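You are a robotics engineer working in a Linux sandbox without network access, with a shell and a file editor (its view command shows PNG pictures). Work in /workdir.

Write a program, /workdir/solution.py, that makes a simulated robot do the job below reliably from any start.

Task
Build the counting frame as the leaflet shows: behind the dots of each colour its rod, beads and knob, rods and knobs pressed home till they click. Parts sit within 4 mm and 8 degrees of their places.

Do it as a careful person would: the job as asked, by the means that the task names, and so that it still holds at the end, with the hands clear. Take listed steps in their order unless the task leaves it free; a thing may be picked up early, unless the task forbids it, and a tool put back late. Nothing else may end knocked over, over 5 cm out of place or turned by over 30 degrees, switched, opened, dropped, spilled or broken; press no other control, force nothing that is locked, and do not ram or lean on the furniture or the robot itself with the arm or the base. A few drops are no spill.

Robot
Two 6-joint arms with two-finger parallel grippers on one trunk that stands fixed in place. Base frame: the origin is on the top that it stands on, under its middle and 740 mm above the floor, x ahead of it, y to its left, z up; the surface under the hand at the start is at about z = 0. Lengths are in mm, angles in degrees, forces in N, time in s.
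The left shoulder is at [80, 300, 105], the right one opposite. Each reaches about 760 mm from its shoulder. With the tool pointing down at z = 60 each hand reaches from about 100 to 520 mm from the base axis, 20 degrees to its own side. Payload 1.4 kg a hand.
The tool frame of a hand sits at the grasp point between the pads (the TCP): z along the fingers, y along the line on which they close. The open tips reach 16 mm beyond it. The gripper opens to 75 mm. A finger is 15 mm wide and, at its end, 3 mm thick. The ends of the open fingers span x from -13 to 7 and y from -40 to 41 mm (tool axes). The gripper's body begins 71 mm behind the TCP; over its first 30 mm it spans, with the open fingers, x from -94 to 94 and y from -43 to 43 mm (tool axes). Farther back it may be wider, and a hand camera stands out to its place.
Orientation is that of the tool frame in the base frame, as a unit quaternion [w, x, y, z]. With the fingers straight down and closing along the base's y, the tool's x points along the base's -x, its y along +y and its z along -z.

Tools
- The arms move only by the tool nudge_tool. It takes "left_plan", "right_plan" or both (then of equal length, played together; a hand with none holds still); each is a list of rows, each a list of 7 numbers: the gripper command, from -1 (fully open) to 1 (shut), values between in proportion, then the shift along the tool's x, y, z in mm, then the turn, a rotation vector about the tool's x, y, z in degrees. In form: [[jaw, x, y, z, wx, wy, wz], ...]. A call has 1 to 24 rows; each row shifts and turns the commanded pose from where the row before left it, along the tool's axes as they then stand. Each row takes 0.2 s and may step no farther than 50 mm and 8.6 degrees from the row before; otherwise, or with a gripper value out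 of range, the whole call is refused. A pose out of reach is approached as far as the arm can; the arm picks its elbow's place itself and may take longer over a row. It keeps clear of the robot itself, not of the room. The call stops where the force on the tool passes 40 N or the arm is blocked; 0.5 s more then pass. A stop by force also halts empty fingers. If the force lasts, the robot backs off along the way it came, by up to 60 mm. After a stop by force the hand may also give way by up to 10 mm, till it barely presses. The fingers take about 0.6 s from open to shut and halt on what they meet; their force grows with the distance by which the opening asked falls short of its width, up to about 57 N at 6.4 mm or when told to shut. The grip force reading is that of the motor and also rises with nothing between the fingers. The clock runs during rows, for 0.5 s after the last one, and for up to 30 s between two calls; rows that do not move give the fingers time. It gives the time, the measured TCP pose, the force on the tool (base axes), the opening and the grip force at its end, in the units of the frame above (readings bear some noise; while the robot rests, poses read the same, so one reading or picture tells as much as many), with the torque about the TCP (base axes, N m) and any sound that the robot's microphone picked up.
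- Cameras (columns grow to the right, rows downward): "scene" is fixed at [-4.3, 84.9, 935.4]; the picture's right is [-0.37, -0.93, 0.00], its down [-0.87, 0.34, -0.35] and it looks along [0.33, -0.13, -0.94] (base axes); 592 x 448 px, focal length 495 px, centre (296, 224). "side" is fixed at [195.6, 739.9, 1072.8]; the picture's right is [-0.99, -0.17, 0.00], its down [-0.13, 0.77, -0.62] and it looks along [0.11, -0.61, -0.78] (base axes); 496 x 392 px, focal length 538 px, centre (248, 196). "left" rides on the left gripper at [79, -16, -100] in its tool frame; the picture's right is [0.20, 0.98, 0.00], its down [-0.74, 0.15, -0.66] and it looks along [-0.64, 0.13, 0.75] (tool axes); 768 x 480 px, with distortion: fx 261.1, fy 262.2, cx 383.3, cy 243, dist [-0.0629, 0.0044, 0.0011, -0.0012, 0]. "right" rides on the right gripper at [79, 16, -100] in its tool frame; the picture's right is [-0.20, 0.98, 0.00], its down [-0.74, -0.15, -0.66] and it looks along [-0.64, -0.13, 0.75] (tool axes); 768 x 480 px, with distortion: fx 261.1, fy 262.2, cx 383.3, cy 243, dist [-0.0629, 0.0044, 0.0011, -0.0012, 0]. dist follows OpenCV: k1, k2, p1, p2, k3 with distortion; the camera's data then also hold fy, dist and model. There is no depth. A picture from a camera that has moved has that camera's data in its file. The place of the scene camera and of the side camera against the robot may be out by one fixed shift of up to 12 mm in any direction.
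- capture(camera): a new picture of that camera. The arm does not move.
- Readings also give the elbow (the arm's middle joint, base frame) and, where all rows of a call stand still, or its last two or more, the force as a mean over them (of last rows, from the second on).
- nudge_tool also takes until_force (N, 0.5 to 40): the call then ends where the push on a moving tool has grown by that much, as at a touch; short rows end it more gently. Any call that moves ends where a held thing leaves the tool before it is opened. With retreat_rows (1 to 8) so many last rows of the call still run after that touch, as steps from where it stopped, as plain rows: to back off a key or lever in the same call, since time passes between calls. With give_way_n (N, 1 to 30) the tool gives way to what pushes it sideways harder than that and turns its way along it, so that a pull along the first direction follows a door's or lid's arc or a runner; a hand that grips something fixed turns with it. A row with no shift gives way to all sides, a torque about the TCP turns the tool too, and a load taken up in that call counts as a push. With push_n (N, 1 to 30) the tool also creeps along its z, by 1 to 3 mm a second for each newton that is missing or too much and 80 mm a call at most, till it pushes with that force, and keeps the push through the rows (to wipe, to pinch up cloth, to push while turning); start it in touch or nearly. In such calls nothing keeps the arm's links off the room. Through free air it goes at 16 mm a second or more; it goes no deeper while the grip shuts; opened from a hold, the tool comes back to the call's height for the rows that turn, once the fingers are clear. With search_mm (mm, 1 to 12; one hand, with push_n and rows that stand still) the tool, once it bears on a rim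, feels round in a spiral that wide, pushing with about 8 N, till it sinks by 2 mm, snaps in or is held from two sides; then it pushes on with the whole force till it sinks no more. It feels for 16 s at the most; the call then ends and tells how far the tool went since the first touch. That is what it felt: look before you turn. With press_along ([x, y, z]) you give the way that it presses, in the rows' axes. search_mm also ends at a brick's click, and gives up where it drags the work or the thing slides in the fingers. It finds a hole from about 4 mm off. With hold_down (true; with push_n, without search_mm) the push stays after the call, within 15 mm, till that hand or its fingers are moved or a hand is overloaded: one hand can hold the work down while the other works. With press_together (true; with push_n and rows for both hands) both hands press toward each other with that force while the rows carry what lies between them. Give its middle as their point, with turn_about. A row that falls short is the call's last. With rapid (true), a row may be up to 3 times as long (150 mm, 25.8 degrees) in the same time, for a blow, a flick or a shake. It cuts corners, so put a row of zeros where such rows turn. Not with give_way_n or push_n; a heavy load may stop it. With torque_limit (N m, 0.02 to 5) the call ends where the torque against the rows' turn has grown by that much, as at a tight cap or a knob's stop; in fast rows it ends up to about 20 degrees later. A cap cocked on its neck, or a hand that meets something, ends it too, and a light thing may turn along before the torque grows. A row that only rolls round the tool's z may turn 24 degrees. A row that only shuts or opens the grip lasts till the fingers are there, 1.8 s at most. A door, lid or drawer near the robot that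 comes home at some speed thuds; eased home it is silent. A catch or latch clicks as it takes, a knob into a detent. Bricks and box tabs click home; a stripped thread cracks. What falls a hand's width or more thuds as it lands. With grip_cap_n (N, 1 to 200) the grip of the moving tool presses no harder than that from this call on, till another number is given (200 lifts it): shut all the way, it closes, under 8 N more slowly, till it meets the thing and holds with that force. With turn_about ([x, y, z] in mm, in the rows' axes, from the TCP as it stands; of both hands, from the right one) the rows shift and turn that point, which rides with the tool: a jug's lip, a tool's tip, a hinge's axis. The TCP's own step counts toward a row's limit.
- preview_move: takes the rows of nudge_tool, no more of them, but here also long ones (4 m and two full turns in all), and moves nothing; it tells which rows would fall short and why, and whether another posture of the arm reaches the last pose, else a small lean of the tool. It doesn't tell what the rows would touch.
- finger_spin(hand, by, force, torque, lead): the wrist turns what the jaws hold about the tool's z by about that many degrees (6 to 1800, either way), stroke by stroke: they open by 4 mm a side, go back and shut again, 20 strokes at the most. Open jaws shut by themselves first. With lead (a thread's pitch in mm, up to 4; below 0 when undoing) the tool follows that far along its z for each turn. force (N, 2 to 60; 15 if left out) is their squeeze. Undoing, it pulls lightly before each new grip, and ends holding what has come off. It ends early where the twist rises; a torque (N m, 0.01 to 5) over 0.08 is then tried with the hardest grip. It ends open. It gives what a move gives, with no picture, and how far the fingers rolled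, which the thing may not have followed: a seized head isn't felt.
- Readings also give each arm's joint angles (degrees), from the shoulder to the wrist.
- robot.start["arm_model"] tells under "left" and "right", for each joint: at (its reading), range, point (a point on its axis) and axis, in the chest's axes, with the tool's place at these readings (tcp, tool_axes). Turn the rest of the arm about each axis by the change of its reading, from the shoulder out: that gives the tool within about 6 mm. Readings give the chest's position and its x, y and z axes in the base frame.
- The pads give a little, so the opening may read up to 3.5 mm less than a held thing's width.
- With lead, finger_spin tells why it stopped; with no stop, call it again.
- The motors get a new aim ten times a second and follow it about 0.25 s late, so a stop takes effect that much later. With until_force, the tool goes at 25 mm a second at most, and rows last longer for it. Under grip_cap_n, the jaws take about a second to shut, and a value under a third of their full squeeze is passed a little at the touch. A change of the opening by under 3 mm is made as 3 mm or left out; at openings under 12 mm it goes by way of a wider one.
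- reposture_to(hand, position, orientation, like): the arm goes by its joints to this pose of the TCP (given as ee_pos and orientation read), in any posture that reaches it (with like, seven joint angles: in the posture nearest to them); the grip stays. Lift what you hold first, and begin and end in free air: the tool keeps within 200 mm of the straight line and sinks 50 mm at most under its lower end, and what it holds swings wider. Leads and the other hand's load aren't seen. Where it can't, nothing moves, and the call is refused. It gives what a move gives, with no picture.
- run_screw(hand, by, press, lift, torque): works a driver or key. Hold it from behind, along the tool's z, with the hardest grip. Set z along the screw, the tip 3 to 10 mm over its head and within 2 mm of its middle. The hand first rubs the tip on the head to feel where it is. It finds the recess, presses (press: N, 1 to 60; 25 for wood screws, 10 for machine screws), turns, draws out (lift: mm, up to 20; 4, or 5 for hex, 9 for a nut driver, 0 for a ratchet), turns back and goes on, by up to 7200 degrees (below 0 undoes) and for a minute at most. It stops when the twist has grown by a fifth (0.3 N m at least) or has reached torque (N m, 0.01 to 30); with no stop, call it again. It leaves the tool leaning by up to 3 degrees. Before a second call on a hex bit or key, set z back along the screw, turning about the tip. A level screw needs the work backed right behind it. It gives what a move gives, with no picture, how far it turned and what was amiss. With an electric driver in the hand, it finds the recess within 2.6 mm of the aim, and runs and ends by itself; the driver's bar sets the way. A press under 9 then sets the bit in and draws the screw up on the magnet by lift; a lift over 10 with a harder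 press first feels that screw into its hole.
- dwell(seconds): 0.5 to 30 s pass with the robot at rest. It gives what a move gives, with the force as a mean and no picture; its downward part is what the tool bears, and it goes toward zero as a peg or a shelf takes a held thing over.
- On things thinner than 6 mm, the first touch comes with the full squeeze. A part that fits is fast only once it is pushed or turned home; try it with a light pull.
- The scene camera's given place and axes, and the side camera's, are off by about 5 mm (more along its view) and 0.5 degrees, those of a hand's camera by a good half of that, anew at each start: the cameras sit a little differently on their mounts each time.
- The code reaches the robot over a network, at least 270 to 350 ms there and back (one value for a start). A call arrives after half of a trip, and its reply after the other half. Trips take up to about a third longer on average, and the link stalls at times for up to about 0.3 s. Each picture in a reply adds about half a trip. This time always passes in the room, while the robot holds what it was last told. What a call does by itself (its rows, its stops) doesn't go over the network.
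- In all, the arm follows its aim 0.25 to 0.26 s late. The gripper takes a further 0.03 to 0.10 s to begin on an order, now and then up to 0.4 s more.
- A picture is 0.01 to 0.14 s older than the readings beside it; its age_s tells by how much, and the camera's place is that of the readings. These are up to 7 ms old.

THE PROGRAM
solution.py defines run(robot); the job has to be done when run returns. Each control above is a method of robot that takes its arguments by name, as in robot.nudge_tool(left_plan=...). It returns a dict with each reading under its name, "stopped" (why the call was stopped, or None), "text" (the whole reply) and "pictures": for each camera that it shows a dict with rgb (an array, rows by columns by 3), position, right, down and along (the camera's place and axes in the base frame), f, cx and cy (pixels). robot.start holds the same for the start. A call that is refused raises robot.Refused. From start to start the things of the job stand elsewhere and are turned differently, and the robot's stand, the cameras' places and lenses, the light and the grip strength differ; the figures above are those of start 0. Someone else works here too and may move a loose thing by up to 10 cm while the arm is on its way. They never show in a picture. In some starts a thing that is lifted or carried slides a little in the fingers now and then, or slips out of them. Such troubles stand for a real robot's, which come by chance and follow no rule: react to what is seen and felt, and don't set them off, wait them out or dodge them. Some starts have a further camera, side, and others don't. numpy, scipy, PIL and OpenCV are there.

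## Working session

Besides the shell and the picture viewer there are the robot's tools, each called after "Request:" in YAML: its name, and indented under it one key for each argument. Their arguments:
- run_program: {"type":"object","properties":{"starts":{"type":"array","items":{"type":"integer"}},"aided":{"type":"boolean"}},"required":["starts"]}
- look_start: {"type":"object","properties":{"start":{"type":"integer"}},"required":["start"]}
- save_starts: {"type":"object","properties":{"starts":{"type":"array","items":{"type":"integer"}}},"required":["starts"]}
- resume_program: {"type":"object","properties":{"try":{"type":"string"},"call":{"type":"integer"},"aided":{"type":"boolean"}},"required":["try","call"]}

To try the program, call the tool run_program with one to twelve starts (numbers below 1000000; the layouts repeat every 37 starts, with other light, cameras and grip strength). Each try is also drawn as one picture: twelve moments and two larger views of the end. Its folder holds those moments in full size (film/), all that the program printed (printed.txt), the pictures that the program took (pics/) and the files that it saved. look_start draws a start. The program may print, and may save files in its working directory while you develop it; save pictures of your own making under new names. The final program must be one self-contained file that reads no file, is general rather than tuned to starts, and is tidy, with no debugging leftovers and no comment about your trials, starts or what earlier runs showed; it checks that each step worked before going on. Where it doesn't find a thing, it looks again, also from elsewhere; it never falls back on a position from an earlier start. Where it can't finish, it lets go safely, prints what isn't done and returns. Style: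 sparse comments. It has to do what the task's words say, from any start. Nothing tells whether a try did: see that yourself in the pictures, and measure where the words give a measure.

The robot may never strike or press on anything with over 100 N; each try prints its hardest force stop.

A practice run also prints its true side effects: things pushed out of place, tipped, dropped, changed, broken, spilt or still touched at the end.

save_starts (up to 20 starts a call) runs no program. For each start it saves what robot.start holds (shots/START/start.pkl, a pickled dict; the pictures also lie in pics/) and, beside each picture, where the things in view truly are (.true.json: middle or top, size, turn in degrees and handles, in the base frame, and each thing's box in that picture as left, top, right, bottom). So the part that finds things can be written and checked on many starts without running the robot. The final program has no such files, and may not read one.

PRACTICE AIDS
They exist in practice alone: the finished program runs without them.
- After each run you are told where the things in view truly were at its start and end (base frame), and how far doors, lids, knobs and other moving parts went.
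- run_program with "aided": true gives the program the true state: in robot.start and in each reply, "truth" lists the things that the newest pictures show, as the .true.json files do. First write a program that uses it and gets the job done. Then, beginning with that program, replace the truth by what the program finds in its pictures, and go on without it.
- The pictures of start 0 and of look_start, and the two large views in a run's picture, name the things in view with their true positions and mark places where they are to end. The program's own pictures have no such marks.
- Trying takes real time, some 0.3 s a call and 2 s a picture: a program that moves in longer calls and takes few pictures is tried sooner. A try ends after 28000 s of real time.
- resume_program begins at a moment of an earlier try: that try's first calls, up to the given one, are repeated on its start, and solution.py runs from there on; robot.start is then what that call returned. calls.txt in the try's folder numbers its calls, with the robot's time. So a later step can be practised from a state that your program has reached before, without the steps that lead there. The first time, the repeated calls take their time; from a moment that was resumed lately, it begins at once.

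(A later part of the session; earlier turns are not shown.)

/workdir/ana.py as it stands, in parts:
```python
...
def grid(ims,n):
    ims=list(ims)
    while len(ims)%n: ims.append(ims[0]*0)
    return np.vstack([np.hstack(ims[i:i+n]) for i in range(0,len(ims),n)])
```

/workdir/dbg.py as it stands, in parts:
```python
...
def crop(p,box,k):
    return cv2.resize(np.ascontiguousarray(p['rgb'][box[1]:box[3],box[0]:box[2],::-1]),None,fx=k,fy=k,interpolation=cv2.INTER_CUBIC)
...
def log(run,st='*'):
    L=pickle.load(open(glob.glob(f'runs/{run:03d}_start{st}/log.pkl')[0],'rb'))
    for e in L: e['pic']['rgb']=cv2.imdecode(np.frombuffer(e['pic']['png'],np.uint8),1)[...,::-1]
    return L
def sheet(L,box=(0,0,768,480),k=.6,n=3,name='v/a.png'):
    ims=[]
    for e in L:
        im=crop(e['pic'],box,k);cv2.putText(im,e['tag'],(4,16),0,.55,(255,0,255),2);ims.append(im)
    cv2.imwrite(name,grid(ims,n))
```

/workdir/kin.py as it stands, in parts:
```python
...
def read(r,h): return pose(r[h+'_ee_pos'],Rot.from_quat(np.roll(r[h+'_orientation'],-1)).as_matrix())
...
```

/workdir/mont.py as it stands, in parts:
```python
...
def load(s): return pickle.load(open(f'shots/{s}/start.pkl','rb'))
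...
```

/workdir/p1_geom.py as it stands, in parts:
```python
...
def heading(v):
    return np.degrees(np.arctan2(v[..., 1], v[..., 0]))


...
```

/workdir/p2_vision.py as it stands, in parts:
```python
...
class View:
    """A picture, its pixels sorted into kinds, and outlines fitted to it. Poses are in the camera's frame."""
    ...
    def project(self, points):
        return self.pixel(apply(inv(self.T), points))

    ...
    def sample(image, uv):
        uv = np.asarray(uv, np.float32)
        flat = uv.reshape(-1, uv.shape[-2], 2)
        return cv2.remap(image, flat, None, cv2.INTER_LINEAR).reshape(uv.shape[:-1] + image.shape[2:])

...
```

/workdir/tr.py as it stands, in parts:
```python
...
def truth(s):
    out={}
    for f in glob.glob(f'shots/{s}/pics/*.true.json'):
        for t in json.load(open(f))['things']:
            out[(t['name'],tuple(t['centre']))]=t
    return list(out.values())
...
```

```bash
cd /workdir && cat p3_arm.py && cat xl.py && cat e.py && cat dbg.py
```

```text
# ---------------------------------------------------------------- the arms

class Trouble(Exception):
    """A step did not work."""


class Arm:
    """One arm. Its methods take true poses and joints; the error model turns them into the motors' own."""
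    FRICTION = np.array([0.22, 0.7, 0.35, 0.5, 0.35, 0.3])
    STIFFNESS = np.array([80.0, 80, 80, 10, 10, 10])
    BACKLASH = np.array([0.12, 0, 0, 0, 0, 0])
    # Joint offsets (degrees), sag (degrees per N m), and the camera's turn about and shift against the TCP.
    USUAL = np.r_[np.zeros(6), 0, 0.1, 0.3, 0.4, 0.65, 0, np.zeros(6)]
    DOUBT = np.r_[[3.0] * 6, 1e-3, 0.08, 0.15, 0.3, 0.4, 1e-3, [0.35] * 3, [0.6] * 3]

    def __init__(self, robot, side):
        start = robot.start
        self.robot, self.side = robot, side
        self.kin = Kinematics(start["arm_model"][side], np.array(start["chest position"], float))
        self.errors = self.USUAL.copy()
        self.friction = self.FRICTION.copy()
        self.opening = 75.0
        self.read, self.play = 0.0, np.zeros(6)
        self.take_readings(start)
        self.aim = self.read.copy()
        self.mount = inv(self.kin.forward(self.read)) @ View(start["pictures"][side]).given

    def take_readings(self, reply):
        quaternion = np.roll(reply[self.side + "_orientation"], -1)
        read = self.kin.inverse(pose(reply[self.side + "_ee_pos"], Rotation.from_quat(quaternion).as_matrix()))
        self.read, self.play = read, np.clip(self.play + self.read - read, -self.BACKLASH, self.BACKLASH)
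        self.width = reply[self.side + "_grip_width"]
        self.force = np.array(reply[self.side + "_force"], float)
        self.reply = reply

    def bend(self, q, errors=None):
        errors = self.errors if errors is None else errors
        return errors[:6] + errors[6:12] * self.kin.loads(q)

    def lens(self, errors=None):
        """The camera in the tool's frame."""
        errors = self.errors if errors is None else errors
        return pose(errors[15:], rotation(errors[12:15])) @ self.mount

    @property
    def joints(self):
        lag = self.aim - self.read
        strain = np.radians(lag - np.clip(lag, -1.3 * self.friction, 1.3 * self.friction)) * self.STIFFNESS
        return self.read + self.play + self.bend(self.read) - self.errors[6:12] * strain

    @property
    def tool(self):
        return self.kin.forward(self.joints)

    def as_read(self, q):
        return q - self.bend(q - self.bend(q))

    def send(self, aims, **options):
        """Play these joint aims, one a row. Returns why it stopped, if it did."""
        jaw = float(np.clip(1 - self.opening / 37.5, -1, 1))
        for i in range(0, len(aims), 24):
            T = self.kin.forward(np.vstack([self.aim, aims[i:i + 24]]))
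            steps = inv(T[:-1]) @ T[1:]
            rows = np.c_[np.full(len(steps), jaw), steps[:, :3, 3], rotvec(steps[:, :3, :3])]
            self.take_readings(self.robot.nudge_tool(**{self.side + "_plan": rows.tolist()}, **options))
            self.aim = aims[i:i + 24][-1].copy()
            if self.reply["stopped"]:
                self.aim = self.read.copy()
                return self.reply["stopped"]
        return None

    def rows_along(self, path, speed):
        """Joints row by row, eased at both ends."""
        path = np.vstack([self.joints, path])
        T = self.kin.forward(path)
        turned = norm(rotvec(T[:-1, :3, :3].transpose(0, 2, 1) @ T[1:, :3, :3]), axis=1)
        lengths = np.max([norm(np.diff(T[:, :3, 3], axis=0), axis=1), 5.5 * turned,
                          5.5 * abs(np.diff(path, axis=0)).max(1)], 0)
        way = np.r_[0, np.cumsum(lengths + 1e-6)]
        steps = [min(1.5, speed)]
        while 2 * sum(steps) < way[-1]:
            steps.append(min(steps[-1] * 1.5 + 1, speed))
        marks = np.cumsum(steps + steps[::-1]) * way[-1] / (2 * sum(steps))
        return np.stack([np.interp(marks, way, joint) for joint in path.T], 1)

    def led(self, rows):
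        """Aims for these rows, each joint led by as much as friction and backlash hold it back, and its last way."""
        rows, rest, aims = self.as_read(rows), self.read + self.play, []
        lead, way = self.aim - rest, np.zeros(6)
        for q, following in zip(rows, np.vstack([rows[1:], rows[-1]])):
            going = abs(following - rest) > 0.06
            way = np.where(going, np.sign(following - rest), way)
            lead = np.where(going, way * (self.friction + self.BACKLASH), lead)
            rest = np.where(going, q, rest)
            aims.append(rest + lead)
        return np.array(aims), way

    def follow(self, path, speed=30, **options):
        """Go along a joint path in free air."""
        aims, way = self.led(self.rows_along(path, speed))
        stopped = self.send(aims, **options)
        if not stopped:
            surplus = np.clip(self.aim - self.read - way * self.friction, -1, 1) * abs(way)
            self.aim -= 0.7 * surplus
            self.friction = np.clip(self.friction + 0.1 * way * surplus, 0.6 * self.FRICTION, 1.5 * self.FRICTION)
        return stopped

    def line(self, goal):
        """Joints along the straight way to a pose."""
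        here = self.tool
        shift, spin = goal[:3, 3] - here[:3, 3], rotvec(goal[:3, :3] @ here[:3, :3].T)
        s = np.linspace(0, 1, 2 + int(max(norm(shift) / 8, norm(spin) / 3)))[1:, None]
        return self.kin.inverse(pose(here[:3, 3] + s * shift, rotation(s * spin) @ here[:3, :3]))

    def grip(self, opening, rows=3, **options):
        self.opening = opening
        return self.send(np.tile(self.aim, (rows, 1)), **options)

    def look(self):
        view = View(self.robot.capture(camera=self.side)["pictures"][self.side])
        view.T = self.tool @ self.lens()
        return view

    def settle(self, goal, within=1.2, point=(0, 0, 0), tries=4):
        """Close in on a pose till this point of the tool is near enough to its place."""
        for _ in range(tries):
            miss = apply(goal, point) - apply(self.tool, point)
            if norm(miss * [1, 1, 0.5]) < within:
                break
            self.follow(self.line(goal if norm(miss) > 4 else shifted(self.tool, miss)), 5)

    def lead_for(self, force, point):
        """Degrees by which the aim must lead each joint for the tool to push with this force at this point."""
        return self.kin.jacobian(self.read, point) @ force * 0.0573 * (57.3 / self.STIFFNESS + self.errors[6:12])

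    def hidden(self, view, *held):
        """Mask of the pixels that neither the hand nor these hulls (tool frame) cover."""
        return view.clear_of([apply(inv(self.lens()), P) for P in hand_hulls(self.width) + list(held)], 3)


def twist(T):
    return np.r_[T[:3, 3], rotvec(T[:3, :3])]


def flat(x, y, yaw):
    return pose([x, y, 0], turn(2, yaw))


def fit_errors(arms, shots, guess):
    """Fit the arms' error models and the board's place to sightings (arm, joints read, fit) of the board."""
    roots = [np.linalg.cholesky(inv(0.1 * inv(fit.information + 1e-3 * np.eye(6)) + np.diag([0.5] * 3 + [0.015] * 3))).T
             for _, _, fit in shots]

    def misfit(x):
        errors = {arm: Arm.USUAL + Arm.DOUBT * x[3 + 18 * i:21 + 18 * i] for i, arm in enumerate(arms)}
        board, out = guess @ flat(*x[:3] * [5, 5, 1]), [x]
        for (arm, q, fit), root in zip(shots, roots):
            camera = arm.kin.forward(q + arm.bend(q, errors[arm])) @ arm.lens(errors[arm])
            out.append(root @ twist(inv(camera @ fit.X) @ board))
        return np.concatenate(out)

    x = least_squares(misfit, np.zeros(3 + 18 * len(arms)), loss="soft_l1", f_scale=2, max_nfev=8).x
    for i, arm in enumerate(arms):
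        arm.errors = Arm.USUAL + Arm.DOUBT * x[3 + 18 * i:21 + 18 * i]
    return guess @ flat(*x[:3] * [5, 5, 1]), norm(misfit(x)[len(x):].reshape(-1, 6), axis=1)
import pickle
np.set_printoptions(precision=2,suppress=True,linewidth=170)
LOG=[]
def snap(a,tag):
    p=a.robot.capture(camera=a.side)['pictures'][a.side];v=View(p);v.T=a.tool@a.lens()
    LOG.append(dict(tag=tag,pic=dict(p,rgb=None,png=cv2.imencode('.png',p['rgb'][...,::-1])[1].tobytes()),T=v.T,tool=a.tool,width=a.width,side=a.side))
    pickle.dump(LOG,open('log.pkl','wb'));return v
def say(a,tag):
    r=a.reply;ex=[l for l in r['text'].split('\n') if not l.startswith(('left_','right_','chest','time_s','left joints','right joints'))]
    print(tag,'p',a.tool[:3,3],'F',a.force,'w',a.width,'g',r[a.side+'_grasp_force'],'lag',a.aim-a.read,r['stopped'] or '',ex or '')
def thing(robot,name,k=0): 
    return [t for t in robot.start['truth'] if t['name']==name][k]
def calib(a,B,shots,n=6):
    rng=np.random.default_rng(0);N=3000
    p=B[:3,3]+rng.uniform([-110,-130,120],[90,130,250],(N,3))
    T=pose(p,attitude(heading(p-a.kin.foot)+rng.uniform(-70,70,N),rng.uniform(-5,40,N)))
    q=a.kin.inverse(T);cam=T@a.lens()
    ok=a.kin.room(q)>8
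    for end in (-1,1):
        c=(inv(cam)@B@[end*110,0,36,1])[:,:3];ok&=(abs(c[:,0])<1.1*c[:,2])&(c[:,1]>-.8*c[:,2])&(c[:,1]<.15*c[:,2])
    d=cam[:,:3,3]-B[:3,3]-36*UP;ok&=d[:,2]>.65*norm(d,axis=1)
    q=q[ok];ch=[q[0]]
    while len(ch)<n: ch.append(q[np.min([norm((q-c)*[2,1,1,1,1,.7],axis=1) for c in ch],0).argmax()])
    pics=[];o=lambda e:board_outline(e,COLOURS);mine=[]
    for c in ch:
        a.follow(c);v=a.look();pics.append(v)
        cl=a.hidden(v);X0=inv(v.T)@B
        X=v.best_of(o,pose([0,0,0],rotation(lattice((8,.8),(8,.8),(3,3))))@X0,cl,4)
        f=v.fit(o,X0,[15]*3+[5]*3,cl,(10,6,4,2,2),X);print(round(f.share,2),end=' ')
        if f.share>.5: shots.append((a,a.read+a.play,f))
    v=View(dict(a.robot.start['pictures'][a.side],rgb=np.mean([v.rgb for v in pics],0)));o=lambda e:finger_outline(a.width);c=v.clear_of([])
    X=v.best_of(o,shifted(inv(a.mount),lattice((12,1.2),(12,1.2),(8,4))),c,1.5)
    f=v.fit(o,inv(a.mount),[3,3,4,.02,.02,.02],c,(5,3,2,2),X);print('mount',inv(f.X)[:3,3]-a.mount[:3,3],f.share);a.mount=inv(f.X)
def find(a,v,o,p,gap=3):
    X0=inv(v.T)@pose(p);cl=a.hidden(v)
    X=v.best_of(o,X0@pose(lattice((10,2),(10,2),(0,1))),cl,gap)
    f=v.fit(o,X0,[6,6,1.5,.3,.3,.01],cl,start=X);return (v.T@f.X),f
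def held(a,v,o,H,spread):
    X0=inv(a.lens())@H;cl=a.hidden(v)
    f=v.fit(o,X0,spread,cl,(10,6,4,2,2));return a.lens()@f.X,f
def findrod(a,v,c,p):
    o=lambda e:rod_outline(c,e,sunk=26);X0=inv(v.T)@pose([p[0],p[1],35]);cl=a.hidden(v)
    G=lattice((10,2),(8,2),(3,1.5),(3,1.5))
    X=v.best_of(o,X0@pose(np.c_[G[:,:2],0*G[:,0]],rotation(np.c_[G[:,2:],0*G[:,0]])),cl,3)
    f=v.fit(o,X0,[6,6,1.5,2.5,2.5,.01],cl,(6,4,2,2),X);F=v.T@f.X@pose([0,0,-26]);print('rod',(v.T@f.X)[:3,3]-[p[0],p[1],35],F[:3,2],f.seen,round(f.share,2));return F
def heldrod(a,v,c,H):
    P=pose([0,0,-(inv(H)[2,3])]);o=lambda e:rod_outline(c,e,P[:3,3]);X0=inv(a.lens())@H@inv(P);cl=a.hidden(v)
    G=lattice((4,2),(6,2),(6,1))
    X=v.best_of(o,inv(a.lens())@pose(np.c_[G[:,0],0*G[:,0],G[:,1]],turn(1,G[:,2]))@H@inv(P),cl,3)
    f=v.fit(o,X0,[2,2,2,2,2,.01],cl,(6,4,2,2),X);H2=a.lens()@f.X@P;return H2
HOME=[0,10,60,80,0,0]
def setup(robot):
    a,l=Arm(robot,'right'),Arm(robot,'left')
    t=thing(robot,'counting frame base');B=flat(*t['centre'][:2],t['yaw']);shots=[]
    for x in (l,a): x.follow(HOME)
    for x in (l,a): calib(x,B,shots,7);x.follow(HOME)
    B2,res=fit_errors([a,l],shots,B);print('B',twist(inv(B)@B2),res,a.errors,l.errors,sep='\n');pickle.dump([(s[0].side,s[1],vars(s[2])) for s in shots],open('shots.pkl','wb'))
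    return a,l,B2
def pickrod(a,robot,col,tilt):
    y,r=(np.array(thing(robot,c+' rod')['centre']) for c in('yellow','red'));K=a.kin
    p=y+(r-y)/2*('yellow','blue','red','green').index(col);p[2]=9;L=rod_length(col)
    R=attitude(heading(y-r)-90,tilt);up=L-40 if col!='red' else L-20
    a.opening=36;a.follow(K.inverse(pose(p+[0,0,up+20]-R[:,2]*60,R)))
    F=findrod(a,snap(a,'rod far'),col,p)
    G=pose(apply(F,[0,0,up]),R);a.follow(a.line(G),8);a.settle(G)
    F=findrod(a,snap(a,'rod near'),col,p)
    a.grip(0,5);say(a,'shut');H=inv(a.tool)@F
    a.follow(a.line(shifted(a.tool,F[:3,2]*30)),4);a.follow(a.line(shifted(a.tool,[0,0,35])),6)
    return heldrod(a,snap(a,'lifted'),col,H)
def press(a,q0,point,f0,f1,n=6):
    return a.send(np.array([q0+a.lead_for(-UP*f,point) for f in list(np.linspace(f0,f1,n))+[f1]*2]))
def eye_at(a,p,d,yaw,el):
    R=attitude(yaw,50-el);L=a.lens();c=R@L[:3,2];return pose(p-c*d-R@L[:3,3],R)
def orbit(a,G,z0,z1,r,n=24):
    Ts=[shifted(G,[r*np.cos(i*.9),r*np.sin(i*.9),z]) for i,z in enumerate(np.linspace(z0,z1,n))]
    return a.send(a.led(a.kin.inverse(np.array(Ts)))[0])
def lower(a,G,z0,z1,n=6): return orbit(a,G,z0,z1,0,n)
def click(a,point=(0,0,0),tag=''):
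    q0=a.aim.copy();f0=0
    for f in (4,8,12,16,20,25,30):
        press(a,q0,point,f0,f);f0=f;say(a,'press%d'%f)
        if tag: snap(a,tag+'%d'%f)
        if 'heard' in a.reply['text']: break
    press(a,q0,point,f0,0);say(a,'eased')
def pickround(a,o,p,yaw,t,opening,cap):
    R=attitude(yaw,t);K=a.kin;a.opening=opening
    a.follow(K.inverse(pose(p+[0,0,100],R)));a.follow(a.line(pose(p+[0,0,20]-R[:,2]*25,R)),10)
    F,f=find(a,snap(a,'far'),o,p);print('found',F[:3,3]-p,f.seen,f.share);p=F[:3,3]
    G=pose(p+[0,0,3]-R[:,2]*4,R);a.follow(a.line(G),5);a.settle(G)
    F,f=find(a,snap(a,'near'),o,p);print('found',F[:3,3]-p,f.seen,f.share)
    a.grip(0,8,grip_cap_n=cap);say(a,'shut');H=inv(a.tool)@F
    a.follow(a.line(shifted(a.tool,[0,0,80])),10);say(a,'lifted')
    H2,f=held(a,snap(a,'held'),o,H,[3,3,3,.01,.01,.01]);print('held',H[:3,3],H2[:3,3],f.seen,f.share);return H2
def run(robot):
    a,l,B=setup(robot);K=a.kin;rng=np.random.default_rng(0);off=B[:3,3]-np.r_[thing(robot,'counting frame base')['centre'][:2],0]
    col='blue';t=20;o=lambda e:rod_outline(col,e)
    y,r=(np.array(thing(robot,c+' rod')['centre'])+off for c in('yellow','red'))
    p=(y+r)/2;R=attitude(heading(y-r)-90,t);up=120;p[2]=9
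    a.opening=36;a.follow(K.inverse(pose(p+[-70,0,up+15],R)))
    F=findrod(a,snap(a,'rod far'),col,p)
    G=pose(apply(F,[0,0,up]),R);a.follow(a.line(G),8);a.settle(G)
    F=findrod(a,snap(a,'rod near'),col,p)
    a.grip(0,5);H=H0=inv(a.tool)@F
    a.follow(a.line(shifted(a.tool,F[:3,2]*35)),4);a.follow(a.line(shifted(a.tool,[-60,10,10])),6)
    H=heldrod(a,snap(a,'lifted'),col,H)
    hole=apply(B,socket(col));yaw=heading(hole-K.foot);R0=attitude(yaw,t);R0=align(R0@H[:3,2],UP)@R0
    def goal(z,d=np.zeros(3)): return pose(hole+d+[0,0,z]-R0@H[:3,3],R0)
    def see(free=True):
        nonlocal H,hole
        v=a.look()
        if free: H=heldrod(a,v,col,H0)
        g=v.fit(lambda e:board_outline(e,COLOURS),inv(v.T)@B,[2]*3+[.4]*3,a.hidden(v,apply(H,hull_of(o(UP)))))
        hole=apply(v.T@g.X,socket(col));return (a.tool@H)[:3,3]-hole
    a.follow(K.inverse(goal(30)))
    for k in range(14):
        a.follow(a.line(goal(6,rng.normal(0,1,3)*[1,1,0])),4);see();a.settle(goal(3),.7,H[:3,3]);d0=see()
        orbit(a,goal(0),1.5,-3,1);d1=see(False);lower(a,goal(0),-3,-8);d2=see(False)
        print('IN ' if d2[2]<-4.5 else '-- ',d0,d1,d2,a.force[2])
        if k>7 and d2[2]<-4.5: break
    lower(a,goal(0),-8,-17);say(a,'in');click(a);print(see(False))
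    a.grip(36,4);snap(a,'open');a.follow(a.line(shifted(a.tool,R0@[50,0,0])),8);snap(a,'back');a.follow(HOME)
    top=hole+[0,0,rod_length(col)-21]
    def rodtop(v,hull):
        o=lambda e:rod_outline(col,e,socket(col),21)+board_outline(e,COLOURS[:3])
        g=v.fit(o,inv(v.T)@B,[1.5]*3+[.3]*3,a.hidden(v,hull));return apply(v.T@g.X,socket(col)+[0,0,rod_length(col)-21]),g
    o=lambda e:bead_outline('yellow',e);t=28
    H=H0=pickround(a,o,np.array(thing(robot,'yellow dough bead')['centre'])+off,15,t,68,4)
    R0=attitude(yaw,t);R0=align(R0@H[:3,2],UP)@R0
    def goal(z): return pose(top+[0,0,z]-R0@H[:3,3],R0)
    a.follow(a.line(shifted(a.tool,[0,0,110])));a.follow(K.inverse(goal(32)))
    for z in (23,20):
        v=snap(a,'hover');H,f=held(a,v,o,H0,[3,3,3,.01,.01,.01]);top,g=rodtop(v,apply(H,hull_of(o(inv(H)@a.lens()[:,3][:4][:3].tolist().__class__([0,0,0,1]) if 0 else apply(inv(H),a.lens()[:3,3])))))
        print('bead',(a.tool@H)[:3,3]-top,g.seen,g.share,f.share);a.settle(goal(z),.8,H[:3,3])
    for z in (10,0,-15,-35,-58):
        a.follow(a.line(goal(z)),3);say(a,'bead%d'%z);H1,f=held(a,snap(a,'bead%d'%z),o,H0,[3,3,3,.01,.01,.01]);print(H1[:3,3]-H[:3,3])
    a.grip(68,6);say(a,'dropped');snap(a,'dropped');a.follow(a.line(shifted(a.tool,R0@[50,0,-20])),8);snap(a,'back');a.follow(HOME)
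    o=lambda e:knob_outline('red',e);t=25
    H=H0=pickround(a,o,np.array(thing(robot,'red knob')['centre'])+off,5,t,55,200)
    R0=attitude(yaw,t);R0=align(R0@H[:3,2],UP)@R0
    a.follow(a.line(shifted(a.tool,[0,0,110])));a.follow(K.inverse(goal(30)))
    def see(tag):
        nonlocal H,top
        v=snap(a,tag);H,f=held(a,v,o,H0,[3,3,3,.01,.01,.01]);top,g=rodtop(v,apply(H,hull_of(o(apply(inv(H),a.lens()[:3,3])))));return (a.tool@H)[:3,3]-top
    for k in range(14):
        a.follow(a.line(shifted(goal(22),rng.normal(0,1,3)*[1,1,0])),4);see('k');a.settle(goal(17),.6,H[:3,3]);d0=see('k0')
        orbit(a,goal(14),1.5,-3,1);d1=see('k1');lower(a,goal(14),-3,-7);d2=see('k2')
        print('IN ' if d2[2]<10 else '-- ',d0,d1,d2,a.force[2])
        if k>7 and d2[2]<10: break
    click(a,H[:3,3],'kp');print(see('home'))
    a.grip(55,4);a.follow(a.line(shifted(a.tool,R0@[30,0,-30])),8);snap(a,'back');a.follow(HOME)
exec(open('p1_geom.py').read()+open('p2_vision.py').read()+open('xl.py').read())
from mont import load,S
from ana import getlog,grid
def draw(v,im,outline,X,col=(255,0,255),k=1,o=(0,0)):
    for kind,P,N in outline(inv(X)[:3,3]):
        if len(P):
          for u in (v.pixel(apply(X,P))-o+.5)*k-.5: cv2.circle(im,tuple(np.rint(u*8).astype(int).tolist()),8,col,-1,cv2.LINE_AA,3)
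def crop(p,box,k):
    return cv2.resize(np.ascontiguousarray(p['rgb'][box[1]:box[3],box[0]:box[2],::-1]),None,fx=k,fy=k,interpolation=cv2.INTER_CUBIC)
import glob,pickle
def log(run,st='*'):
    L=pickle.load(open(glob.glob(f'runs/{run:03d}_start{st}/log.pkl')[0],'rb'))
    for e in L: e['pic']['rgb']=cv2.imdecode(np.frombuffer(e['pic']['png'],np.uint8),1)[...,::-1]
    return L
def sheet(L,box=(0,0,768,480),k=.6,n=3,name='v/a.png'):
    ims=[]
    for e in L:
        im=crop(e['pic'],box,k);cv2.putText(im,e['tag'],(4,16),0,.55,(255,0,255),2);ims.append(im)
    cv2.imwrite(name,grid(ims,n))
```

```bash
cd /workdir && ls runs/017* runs/017*/film | head -50; cat runs/017*/printed.txt | cut -c1-220 | tail -50; cat mont.py ana.py tr.py; python3 -c "
exec(open('dbg.py').read())
L=log(17);print([e['tag'] for e in L])
sheet(L[3:15],k=.55,n=3)"
```

```text
runs/017_start0:
calls.txt
film
film.png
log.pkl
pics
printed.txt
shots.pkl
solution.py

runs/017_start0/film:
00_0s.png
01_27s.png
02_48s.png
03_87s.png
04_113s.png
05_147s.png
06_194s.png
07_245s.png
08_308s.png
09_430s.png
10_536s.png
11_660s.png
--  [3.75 3.92 3.11] [ 0.63  1.21 -1.84] [ 0.86  1.22 -1.92] 5.8
--  [3.64 4.11 5.01] [ 1.75  1.64 -1.69] [ 1.84  1.82 -1.69] 6.7
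--  [ 0.98 -0.23  3.76] [ 1.17  2.25 -3.15] [ 1.98  2.45 -4.16] 3.5
in p [261.3  -43.19 145.5 ] F [1.7 2.6 2.3] w 8.8 g 57.2 lag [-0.28 -0.22  0.83 -0.48  0.46  0.33]  
press4 p [261.67 -43.44 139.37] F [1.7 1.4 2.2] w 8.8 g 57.0 lag [-0.17  0.66  0.69  1.82  0.5   0.21]  
press8 p [263.06 -42.31 140.95] F [-0.8  0.5  5.7] w 8.8 g 56.3 lag [-0.14  1.47  1.76  2.91  0.66  0.14]  
press12 p [264.96 -40.23 142.58] F [ 2.8  2.5 11.9] w 8.8 g 57.5 lag [ 0.02  2.29  2.79  4.27  0.51 -0.15]  ['heard: snap']
eased p [263.17 -41.9  138.27] F [ 1.2  0.3 -3.5] w 8.8 g 57.1 lag [ 0.03 -0.27 -0.75  1.58  0.03  0.04]  
[  4.61   4.15 -20.39]
found [ 1.29 -5.65  3.02] 60.0 0.8833333333333333
found [-0.58  0.8   0.38] 60.0 0.95
shut p [ 279.56 -210.55   31.44] F [-0.5 -0.9 -0.2] w 36.3 g 5.3 lag [-0.02 -0.26  0.2   0.12 -0.28 -0.07]  
lifted p [ 279.99 -210.31  112.7 ] F [-0.2 -0.4 -3.4] w 36.3 g 5.5 lag [-0.1  -0.61 -0.34  0.37 -0.17 -0.01]  
held [2.52 0.49 5.48] [ 3.13 -2.74  5.1 ] 34.0 0.4411764705882353
bead [-2.6  -0.13 34.39] 394.0 0.07106598984771574 0.5454545454545454
bead [-1.23 -4.91 21.09] 376.0 0.061170212765957445 0.5151515151515151
bead10 p [258.55 -42.99 203.36] F [1.9 2.  1.6] w 36.3 g 5.3 lag [-0.19 -0.53  0.66 -0.53  0.24 -0.24]  
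[ 0.07 -0.12  0.08]
bead0 p [258.85 -43.71 191.03] F [-0.2 -0.8 -1.4] w 36.3 g 5.8 lag [-0.05 -0.46  0.44 -0.37  0.24 -0.12]  
[ 0.25  0.17 -0.3 ]
bead-15 p [257.89 -44.28 175.11] F [2.3 3.1 3.2] w 36.3 g 5.6 lag [ 0.21 -0.53  0.48 -0.49  0.12  0.24]  
[ 0.23 -0.13 -0.23]
bead-35 p [258.42 -43.46 157.45] F [1.9 1.1 1.1] w 36.3 g 5.6 lag [ 0.17 -0.63  0.73 -0.67 -0.2   0.18]  
[ 0.16  0.15 -0.32]
bead-58 p [255.73 -40.3  140.07] F [0.  4.3 5.2] w 36.1 g 4.7 lag [-0.11 -0.3   0.68 -0.54  0.01  0.21]  
[ 0.4  -0.06 -0.72]
dropped p [252.26 -39.87 138.98] F [-2.8  2.4  3.7] w 67.8 g 0.0 lag [-0.53 -0.02  0.21 -0.46 -0.13  0.56]  
found [ 3.04 -7.29  0.5 ] 48.0 0.041666666666666664
found [ 11.96 -13.05   0.67] 37.0 0.8648648648648649
shut p [ 355.5  -292.51   24.77] F [1.1 0.8 1.4] w 0.0 g 41.8 lag [-0.15  0.29  0.17 -0.16  0.22  0.22]  
lifted p [ 355.14 -292.73  103.83] F [-1.4 -0.4 -5.1] w 0.0 g 42.6 lag [-0.11 -0.53 -0.54  0.58  0.2   0.18]  
held [-10.57 -14.22   8.84] [-10.57 -14.22   8.84] 21.0 0.0
IN  [-0.63  3.29 18.31] [ 2.91 -1.09 11.68] [-0.41  1.51  8.77] 2.0
IN  [ 2.67 -2.76 16.35] [ 1.03  1.84 12.92] [0.17 1.25 9.35] 2.4
IN  [ 3.17 -4.02 17.21] [ 1.11  1.88 12.33] [-0.54  2.43  8.53] 4.0
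IN  [ 0.74  0.47 16.83] [ 1.49 -2.42 11.11] [-0.87  0.23  7.86] 2.7
IN  [ 0.52 -0.04 16.56] [ 3.33 -1.64 12.1 ] [0.28 1.55 9.53] 2.6
IN  [ 3.25 -3.66 17.06] [ 1.45  1.59 11.68] [0.46 1.55 8.65] 3.5
IN  [-0.42  0.67 16.76] [ 2.99 -4.02 11.59] [ 0.54 -1.51  6.68] 4.5
IN  [ 2.93 -4.64 16.92] [ 0.23  1.3  11.76] [0.1  0.51 7.85] 3.4
IN  [ 1.32 -1.8  16.52] [ 1.9   0.17 11.75] [-0.26  1.34  8.36] 2.7
press4 p [232.77 -54.54 187.95] F [0.5 0.2 0.9] w 0.0 g 41.9 lag [ 0.14  0.43  0.52  0.66  0.13 -0.35]  
press8 p [227.56 -60.24 178.29] F [-0.3  0.4  1.3] w 0.0 g 42.3 lag [ 0.15  0.74  0.48  0.76  0.16 -0.55]  
press12 p [224.18 -63.13 168.75] F [-0.2  0.3  1.2] w 0.0 g 42.2 lag [ 0.17  0.46  0.7   0.53  0.24 -0.27]  
press16 p [221.01 -65.23 160.32] F [0.3 0.  0.9] w 0.0 g 42.0 lag [ 0.17  0.55  0.62  0.38  0.09 -0.24]  
press20 p [219.38 -66.86 152.15] F [-0.7 -1.6  0.9] w 0.0 g 42.3 lag [-0.01  0.42  0.71  0.18  0.42 -0.23]  
press25 p [215.94 -68.31 143.05] F [-0.1 -0.8  2.3] w 0.0 g 42.2 lag [ 0.05  0.63  0.64 -0.02  0.25 -0.22]  
press30 p [215.89 -68.41 133.68] F [-0.3 -0.5  0.8] w 0.0 g 41.8 lag [-0.02  0.59  0.61 -0.02  0.33 -0.15]  
eased p [232.1  -52.23 189.32] F [-0.3 -0.2 -1.8] w 0.0 g 42.1 lag [ 0.09 -0.11 -0.8  -0.25 -0.58  0.18]  
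[-6.06 -0.37  1.34]
import pickle,cv2,numpy as np,sys,os
def load(s): return pickle.load(open(f'shots/{s}/start.pkl','rb'))
S=[s for s in range(37) if os.path.exists(f'shots/{s}/start.pkl')]
if __name__=='__main__':
  for g in range(0,len(S),9):
    ims=[]
    for s in S[g:g+9]:
        p=load(s)['pictures']
        im=p['scene']['rgb'][...,::-1].copy()
        print(s,[(k,v['rgb'].shape[:2],round(v['f'])) for k,v in p.items()],p['scene']['position'])
        im=cv2.resize(im,(592,448))
        cv2.putText(im,str(s),(5,25),0,0.9,(0,0,255),2)
        ims.append(im)
    while len(ims)<9: ims.append(ims[0]*0)
    cv2.imwrite(f'v/m{g//9}.png',np.vstack([np.hstack(ims[i:i+3]) for i in (0,3,6)]))
import pickle,cv2,glob,numpy as np
from kin import *
def getlog(run,st='*'):
    L=pickle.load(open(glob.glob(f'runs/{run:03d}_start{st}/log.pkl')[0],'rb'))
    for e in L: e['pic']['bgr']=cv2.imdecode(np.frombuffer(e['pic']['png'],np.uint8),1); e['pic']['rgb']=e['pic']['bgr'][...,::-1]
    return L
def campose(p): 
    return pose(p['position'],Rot.from_matrix(np.c_[p['right'],p['down'],p['along']]).as_matrix())
def proj(p,T,X):
    X=(np.asarray(X,float).reshape(-1,3)-T[:3,3])@T[:3,:3]
    x,y=X[:,0]/X[:,2],X[:,1]/X[:,2]
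    if 'dist' in p:
        k1,k2,p1,p2,k3=p['dist']; r2=x*x+y*y; g=1+k1*r2+k2*r2*r2
        x,y=x*g+2*p1*x*y+p2*(r2+2*x*x),y*g+p1*(r2+2*y*y)+2*p2*x*y
    return np.c_[p['f']*x+p['cx'],p.get('fy',p['f'])*y+p['cy']]
def grid(ims,n):
    ims=list(ims)
    while len(ims)%n: ims.append(ims[0]*0)
    return np.vstack([np.hstack(ims[i:i+n]) for i in range(0,len(ims),n)])
import json,glob,numpy as np
from mont import *
def truth(s):
    out={}
    for f in glob.glob(f'shots/{s}/pics/*.true.json'):
        for t in json.load(open(f))['things']:
            out[(t['name'],tuple(t['centre']))]=t
    return list(out.values())
if __name__=='__main__':
  names={}
  for s in S:
    T=truth(s); st=load(s)
    for t in T: names.setdefault(t['name'],[]).append(t['centre']+t['size']+[t['tilt']])
    b=[t for t in T if 'frame base' in t['name']][0]
    print(s,len(T),b['centre'],b['yaw'],[(t['name'][0],[int(x) for x in t['centre'][:2]]) for t in sorted(T,key=lambda t:t['name']) if 'rod' in t['name']],np.round(st['left_ee_pos']).astype(int),np.round(st['right_ee_pos']).astype(int))
  for n,v in names.items(): print(n,len(v),np.min(v,0),np.max(v,0))
['rod far', 'rod near', 'lifted', 'open', 'back', 'far', 'near', 'held', 'hover', 'hover', 'bead10', 'bead0', 'bead-15', 'bead-35', 'bead-58', 'dropped', 'back', 'far', 'near', 'held', 'k', 'k0', 'k1', 'k2', 'k', 'k0', 'k1', 'k2', 'k', 'k0', 'k1', 'k2', 'k', 'k0', 'k1', 'k2', 'k', 'k0', 'k1', 'k2', 'k', 'k0', 'k1', 'k2', 'k', 'k0', 'k1', 'k2', 'k', 'k0', 'k1', 'k2', 'k', 'k0', 'k1', 'k2', 'kp4', 'kp8', 'kp12', 'kp16', 'kp20', 'kp25', 'kp30', 'home', 'back']
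```

View /workdir/v/a.png

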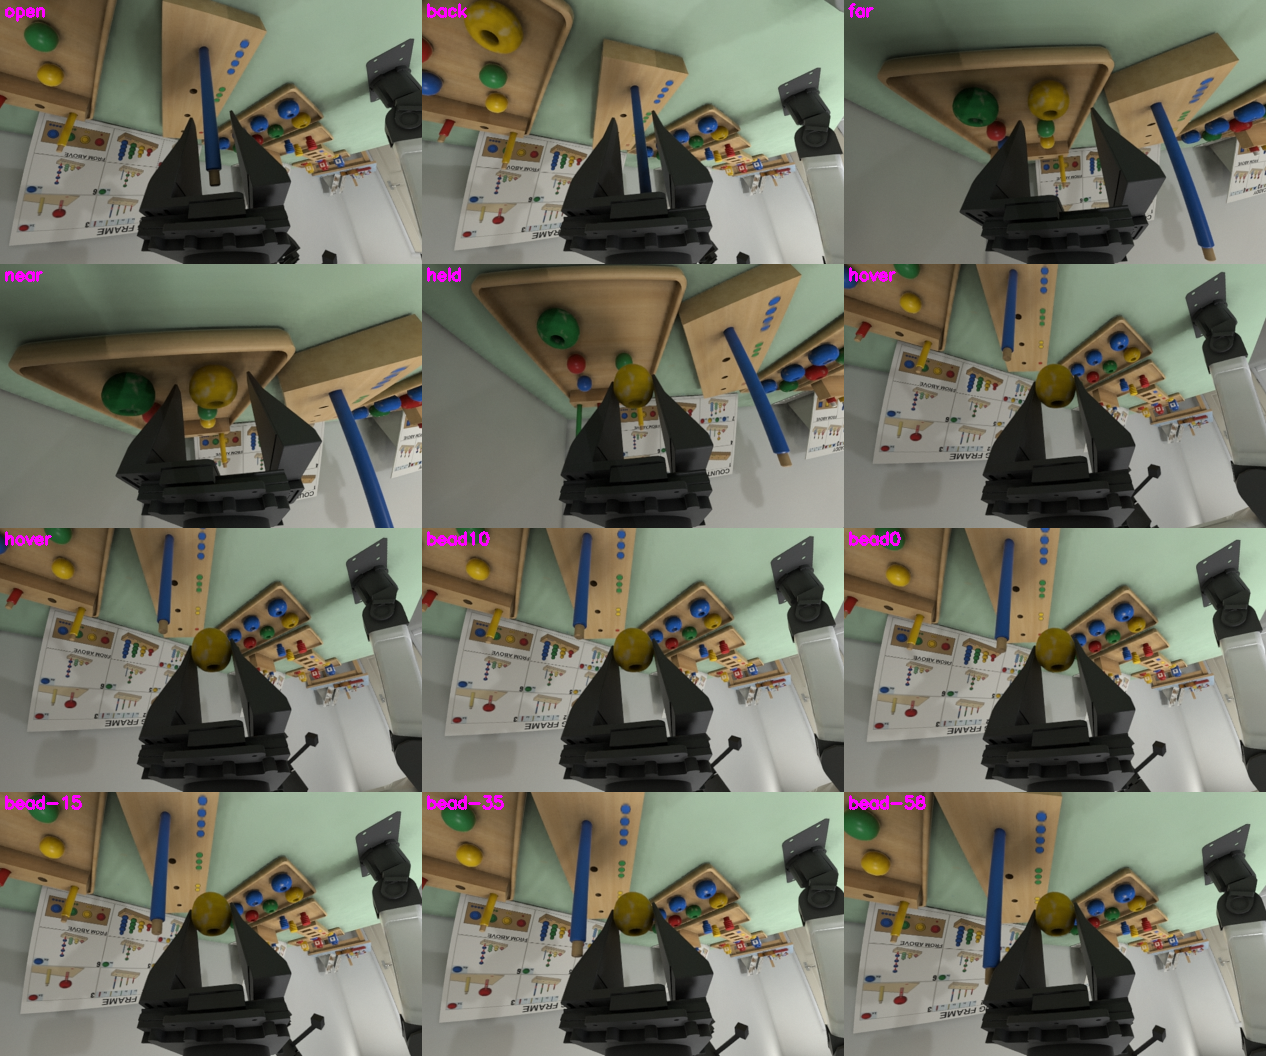

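```bash
cd /workdir && python3 -c "
exec(open('dbg.py').read())
L=log(17)
ims=[crop(L[5]['pic'],(190,110,450,250),2.5),crop(L[6]['pic'],(190,150,450,290),2.5),crop(L[7]['pic'],(190,130,450,270),2.5),crop(L[4]['pic'],(20,0,280,140),2.5),crop(L[18]['pic'],(250,130,510,270),2.5),crop(L[17]['pic'],(250,130,510,270),2.5)]
cv2.imwrite('v/a.png',grid(ims,2))
from tr import truth
for t in truth(0): print(t)
" | cut -c1-250
```

```text
{'name': 'counting frame base', 'centre': [341.0, -7.0, 18.0], 'size': [290.0, 110.0, 36.0], 'yaw': -156.0, 'tilt': 0, 'foot_top_z': [0.0, 36.0], 'box': [-30, -31, 192, 205]}
{'name': 'red dough bead', 'centre': [396.0, 277.0, 22.0], 'size': [45.0, 45.0, 34.0], 'yaw': 92.0, 'tilt': 0, 'foot_top_z': [5.0, 39.0], 'box': [337, 115, 396, 176]}
{'name': 'yellow dough bead', 'centre': [270.0, -212.0, 22.0], 'size': [45.0, 45.0, 34.0], 'yaw': 137.0, 'tilt': 0, 'foot_top_z': [5.0, 39.0]}
{'name': 'yellow dough bead', 'centre': [249.0, 270.0, 22.0], 'size': [45.0, 45.0, 34.0], 'yaw': -80.0, 'tilt': 0, 'foot_top_z': [5.0, 39.0]}
{'name': 'green dough bead', 'centre': [323.0, 271.0, 22.0], 'size': [45.0, 45.0, 34.0], 'yaw': -174.0, 'tilt': 0, 'foot_top_z': [5.0, 39.0], 'box': [339, -10, 412, 77]}
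{'name': 'green dough bead', 'centre': [471.0, 277.0, 22.0], 'size': [45.0, 45.0, 34.0], 'yaw': -33.0, 'tilt': 0, 'foot_top_z': [5.0, 39.0], 'box': [331, 198, 378, 245]}
{'name': 'green dough bead', 'centre': [274.0, -290.0, 22.0], 'size': [45.0, 45.0, 34.0], 'yaw': 106.0, 'tilt': 0, 'foot_top_z': [5.0, 39.0]}
{'name': 'blue dough bead', 'centre': [248.0, 187.0, 22.0], 'size': [45.0, 45.0, 34.0], 'yaw': -127.0, 'tilt': 0, 'foot_top_z': [5.0, 39.0]}
{'name': 'blue dough bead', 'centre': [326.0, 188.0, 22.0], 'size': [45.0, 45.0, 34.0], 'yaw': 14.0, 'tilt': 0, 'foot_top_z': [5.0, 39.0], 'box': [198, -39, 285, 58]}
{'name': 'blue dough bead', 'centre': [470.0, 196.0, 22.0], 'size': [45.0, 45.0, 34.0], 'yaw': 155.0, 'tilt': 0, 'foot_top_z': [5.0, 39.0], 'box': [243, 181, 295, 230]}
{'name': 'blue dough bead', 'centre': [397.0, 194.0, 22.0], 'size': [45.0, 45.0, 34.0], 'yaw': -64.0, 'tilt': 0, 'foot_top_z': [5.0, 39.0], 'box': [227, 93, 293, 158]}
{'name': 'red rod', 'centre': [483.0, -276.0, 43.0], 'size': [12.0, 12.0, 67.0], 'yaw': -90.0, 'tilt': 0, 'foot_top_z': [9.0, 76.0]}
{'name': 'red knob', 'centre': [346.0, -292.0, 20.0], 'size': [29.0, 29.0, 29.0], 'yaw': -90.0, 'tilt': 0, 'foot_top_z': [5.0, 34.0]}
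{'name': 'yellow rod', 'centre': [483.0, -180.0, 60.0], 'size': [12.0, 12.0, 101.0], 'yaw': -90.0, 'tilt': 0, 'foot_top_z': [9.0, 110.0]}
{'name': 'yellow knob', 'centre': [413.0, -212.0, 20.0], 'size': [29.0, 29.0, 29.0], 'yaw': -90.0, 'tilt': 0, 'foot_top_z': [5.0, 34.0]}
{'name': 'green rod', 'centre': [483.0, -324.0, 77.0], 'size': [12.0, 12.0, 135.0], 'yaw': -90.0, 'tilt': 0, 'foot_top_z': [9.0, 144.0]}
```

View /workdir/v/a.png

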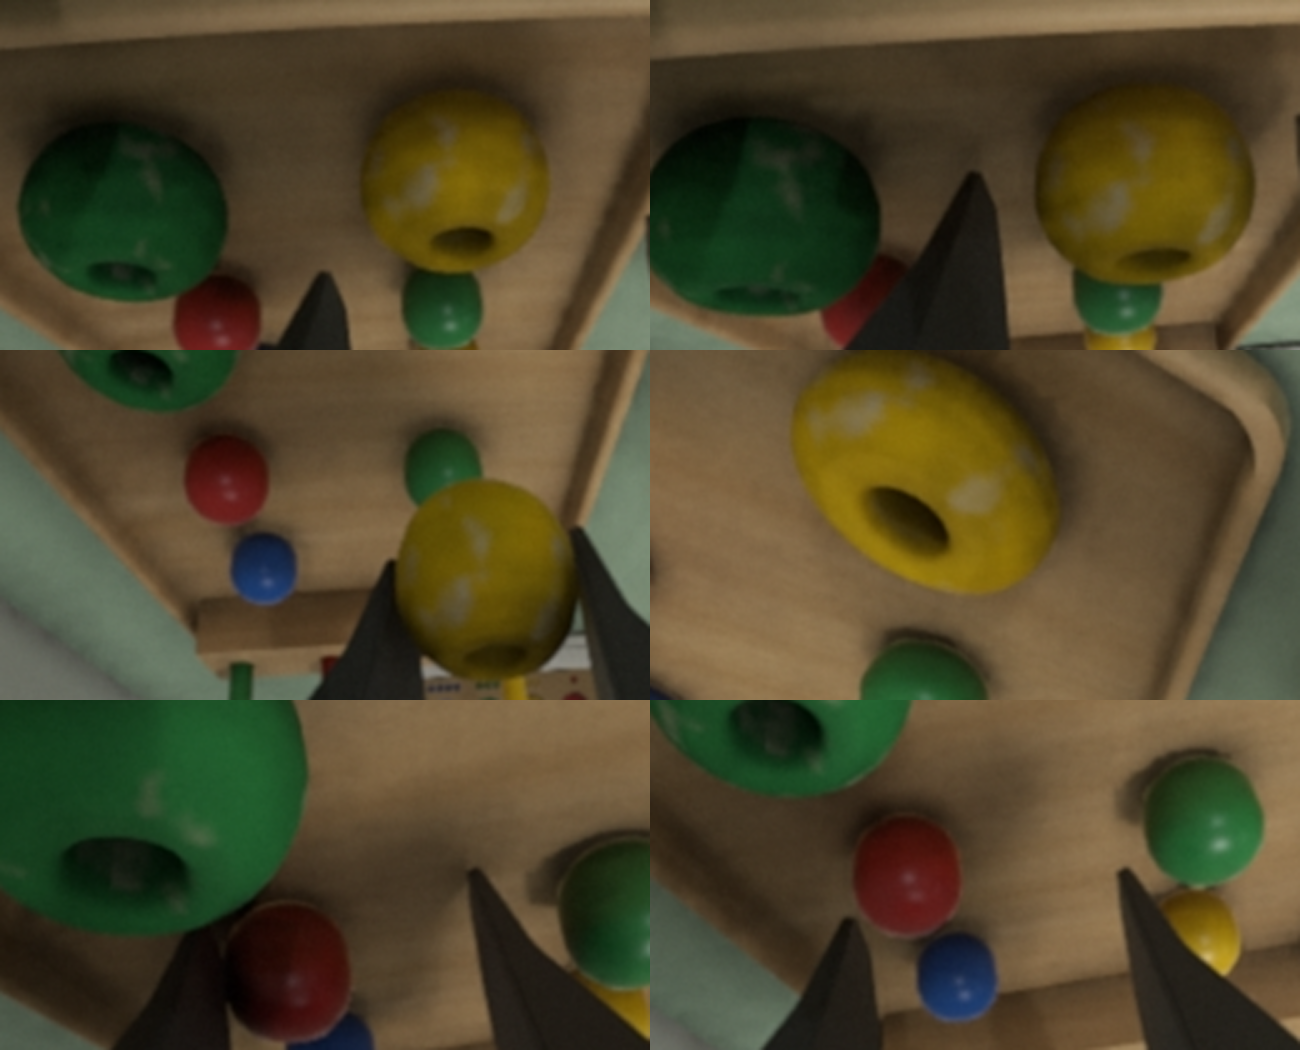

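View /workdir/start0/pics/000_scene.png

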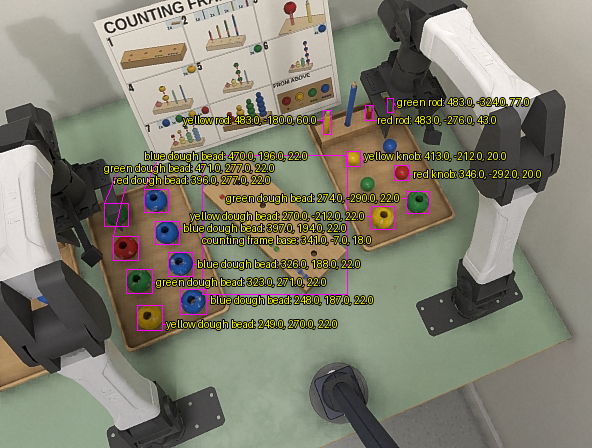

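```bash
cd /workdir && cat > rect.py <<'E'
exec(open('dbg.py').read())
from tr import truth
def rect(v,z=0,s=2.5,x0=-50,x1=750,y0=-850,y1=650):
    X,Y=np.meshgrid(np.arange(x1,x0,-s),np.arange(y1,y0,-s),indexing='ij')
    return v.sample(v.rgb,v.project(np.dstack([X,Y,0*X+z]).reshape(-1,3)).reshape(X.shape+(2,)))[...,::-1].astype(np.uint8).copy()
if __name__=='__main__':
  import sys
  rows=[]
  for s in S:
    T=truth(s);b=[t for t in T if 'frame base' in t['name']][0];r={t['name'][0]:np.array(t['centre']) for t in T if 'rod' in t['name']}
    be=np.array([t['centre'] for t in T if 'bead' in t['name']])
    d=r['y']-r['g'] if 'y' in r and 'g' in r else np.zeros(3)
    print(s,b['centre'][:2],b['yaw'],'g',r.get('g',[0,0])[:2],'rackyaw',round(heading(d)-90),'beads',len(be),be.min(0)[:2],be.max(0)[:2],load(s)['right_joint angles'][0],load(s)['left_joint angles'][0])
  ims=[]
  for s in map(int,sys.argv[1:]):
    im=rect(View(load(s)['pictures']['scene']));cv2.putText(im,str(s),(5,25),0,.9,(0,0,255),2);ims.append(im)
  cv2.imwrite('v/a.png',grid(ims,2))
E
python3 rect.py 1 2 3 4 5 6 7 8
```

```text
0 [341.0, -7.0] -156.0 g [ 483. -324.] rackyaw 0 beads 10 [ 248. -290.] [471. 277.] 0.5 0.5
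1 [303.0, -15.0] 178.0 g [ 474. -287.] rackyaw 13 beads 10 [ 240. -303.] [476. 271.] 0.5 0.5
2 [263.0, -59.0] 164.0 g [ 462. -392.] rackyaw -7 beads 10 [ 214. -335.] [445. 254.] 0.5 0.5
3 [331.0, -32.0] -23.0 g [ 398. -364.] rackyaw 4 beads 10 [ 177. -349.] [420. 246.] 0.6 0.4
4 [365.0, -227.0] -175.0 g [ 438. -545.] rackyaw -3 beads 10 [ 231. -499.] [460.  68.] -58.7 0.5
5 [363.0, -207.0] 10.0 g [ 370. -541.] rackyaw 13 beads 10 [ 137. -556.] [419.  84.] -58.7 0.5
6 [365.0, -278.0] 108.0 g [ 393. -640.] rackyaw -4 beads 10 [ 179. -595.] [408.  50.] -74.3 0.5
7 [251.0, -28.0] 38.0 g [ 445. -354.] rackyaw 2 beads 10 [ 228. -329.] [471. 293.] 0.5 0.5
8 [314.0, -32.0] 37.0 g [ 428. -357.] rackyaw 7 beads 10 [ 203. -349.] [455. 288.] 0.5 0.5
9 [287.0, -241.0] -32.0 g [ 365. -594.] rackyaw -7 beads 10 [ 162. -536.] [433.  93.] -58.8 0.5
10 [363.0, -129.0] 88.0 g [ 402. -479.] rackyaw 0 beads 10 [ 189. -446.] [434. 191.] 0.5 0.5
11 [294.0, -188.0] 161.0 g [ 404. -521.] rackyaw -10 beads 10 [ 144. -451.] [370.  75.] 0.5 0.5
12 [268.0, -151.0] -159.0 g [ 476. -471.] rackyaw -4 beads 10 [ 169. -425.] [395. 152.] 0.5 0.5
13 [408.0, -38.0] -63.0 g [ 433. -386.] rackyaw -1 beads 10 [ 176. -350.] [400. 289.] 0.6 0.5
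14 [273.0, -15.0] -169.0 g [ 425. -399.] rackyaw 0 beads 10 [ 212. -366.] [462. 297.] 0.3 0.5
15 [244.0, -105.0] -172.0 g [ 457. -386.] rackyaw -2 beads 10 [ 235. -345.] [465. 178.] 0.5 0.5
16 [226.0, -38.0] -22.0 g [ 399. -392.] rackyaw 2 beads 10 [ 182. -367.] [432. 294.] 0.5 0.5
17 [248.0, -52.0] 24.0 g [ 400. -397.] rackyaw -6 beads 10 [ 196. -342.] [438. 235.] 0.5 0.6
18 [329.0, -18.0] -17.0 g [ 405. -327.] rackyaw 2 beads 10 [ 189. -299.] [476. 262.] 11.8 0.5
19 [365.0, -32.0] -102.0 g [0, 0] rackyaw -90 beads 10 [ 253. -356.] [490. 289.] 0.4 0.6
20 [345.0, -37.0] 132.0 g [0, 0] rackyaw -90 beads 10 [ 251. -351.] [473. 282.] 0.5 0.5
21 [252.0, -271.0] -91.0 g [ 357. -649.] rackyaw -4 beads 10 [ 151. -601.] [382.  44.] -78.4 0.4
22 [322.0, -189.0] 45.0 g [ 386. -538.] rackyaw 0 beads 10 [ 174. -502.] [412. 146.] 0.4 0.5
24 [276.0, -22.0] -56.0 g [ 419. -386.] rackyaw -2 beads 10 [ 210. -345.] [490. 289.] 0.5 0.5
25 [319.0, -25.0] 24.0 g [ 450. -381.] rackyaw -3 beads 10 [ 237. -338.] [463. 268.] 0.5 0.5
26 [245.0, -51.0] -135.0 g [0, 0] rackyaw -90 beads 10 [ 188. -344.] [413. 284.] 0.5 0.5
27 [304.0, -192.0] 177.0 g [ 462. -465.] rackyaw 1 beads 10 [ 140. -437.] [364. 156.] 0.5 0.6
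28 [291.0, -181.0] -165.0 g [ 405. -533.] rackyaw -7 beads 10 [ 128. -475.] [357. 131.] 0.5 0.5
29 [396.0, -29.0] 99.0 g [0, 0] rackyaw -90 beads 10 [ 254. -344.] [490. 289.] 0.6 0.5
30 [252.0, -143.0] -91.0 g [ 435. -480.] rackyaw 1 beads 10 [ 165. -452.] [390. 166.] 0.5 0.5
31 [291.0, -203.0] -154.0 g [ 363. -547.] rackyaw -6 beads 10 [ 159. -491.] [484.  73.] -58.7 0.5
32 [311.0, -21.0] 168.0 g [ 445. -328.] rackyaw 12 beads 10 [ 213. -341.] [443. 225.] 11.8 0.5
33 [302.0, -231.0] -103.0 g [ 323. -600.] rackyaw -2 beads 10 [ 115. -558.] [381.  91.] 0.5 0.5
34 [214.0, -143.0] -19.0 g [ 412. -438.] rackyaw 8 beads 10 [ 153. -432.] [385. 179.] 11.8 0.5
35 [376.0, -22.0] -63.0 g [ 419. -380.] rackyaw 0 beads 10 [ 207. -346.] [472. 297.] 0.6 0.4
36 [254.0, -126.0] -60.0 g [ 468. -496.] rackyaw -5 beads 10 [ 262. -445.] [490. 189.] 0.5 0.5
```

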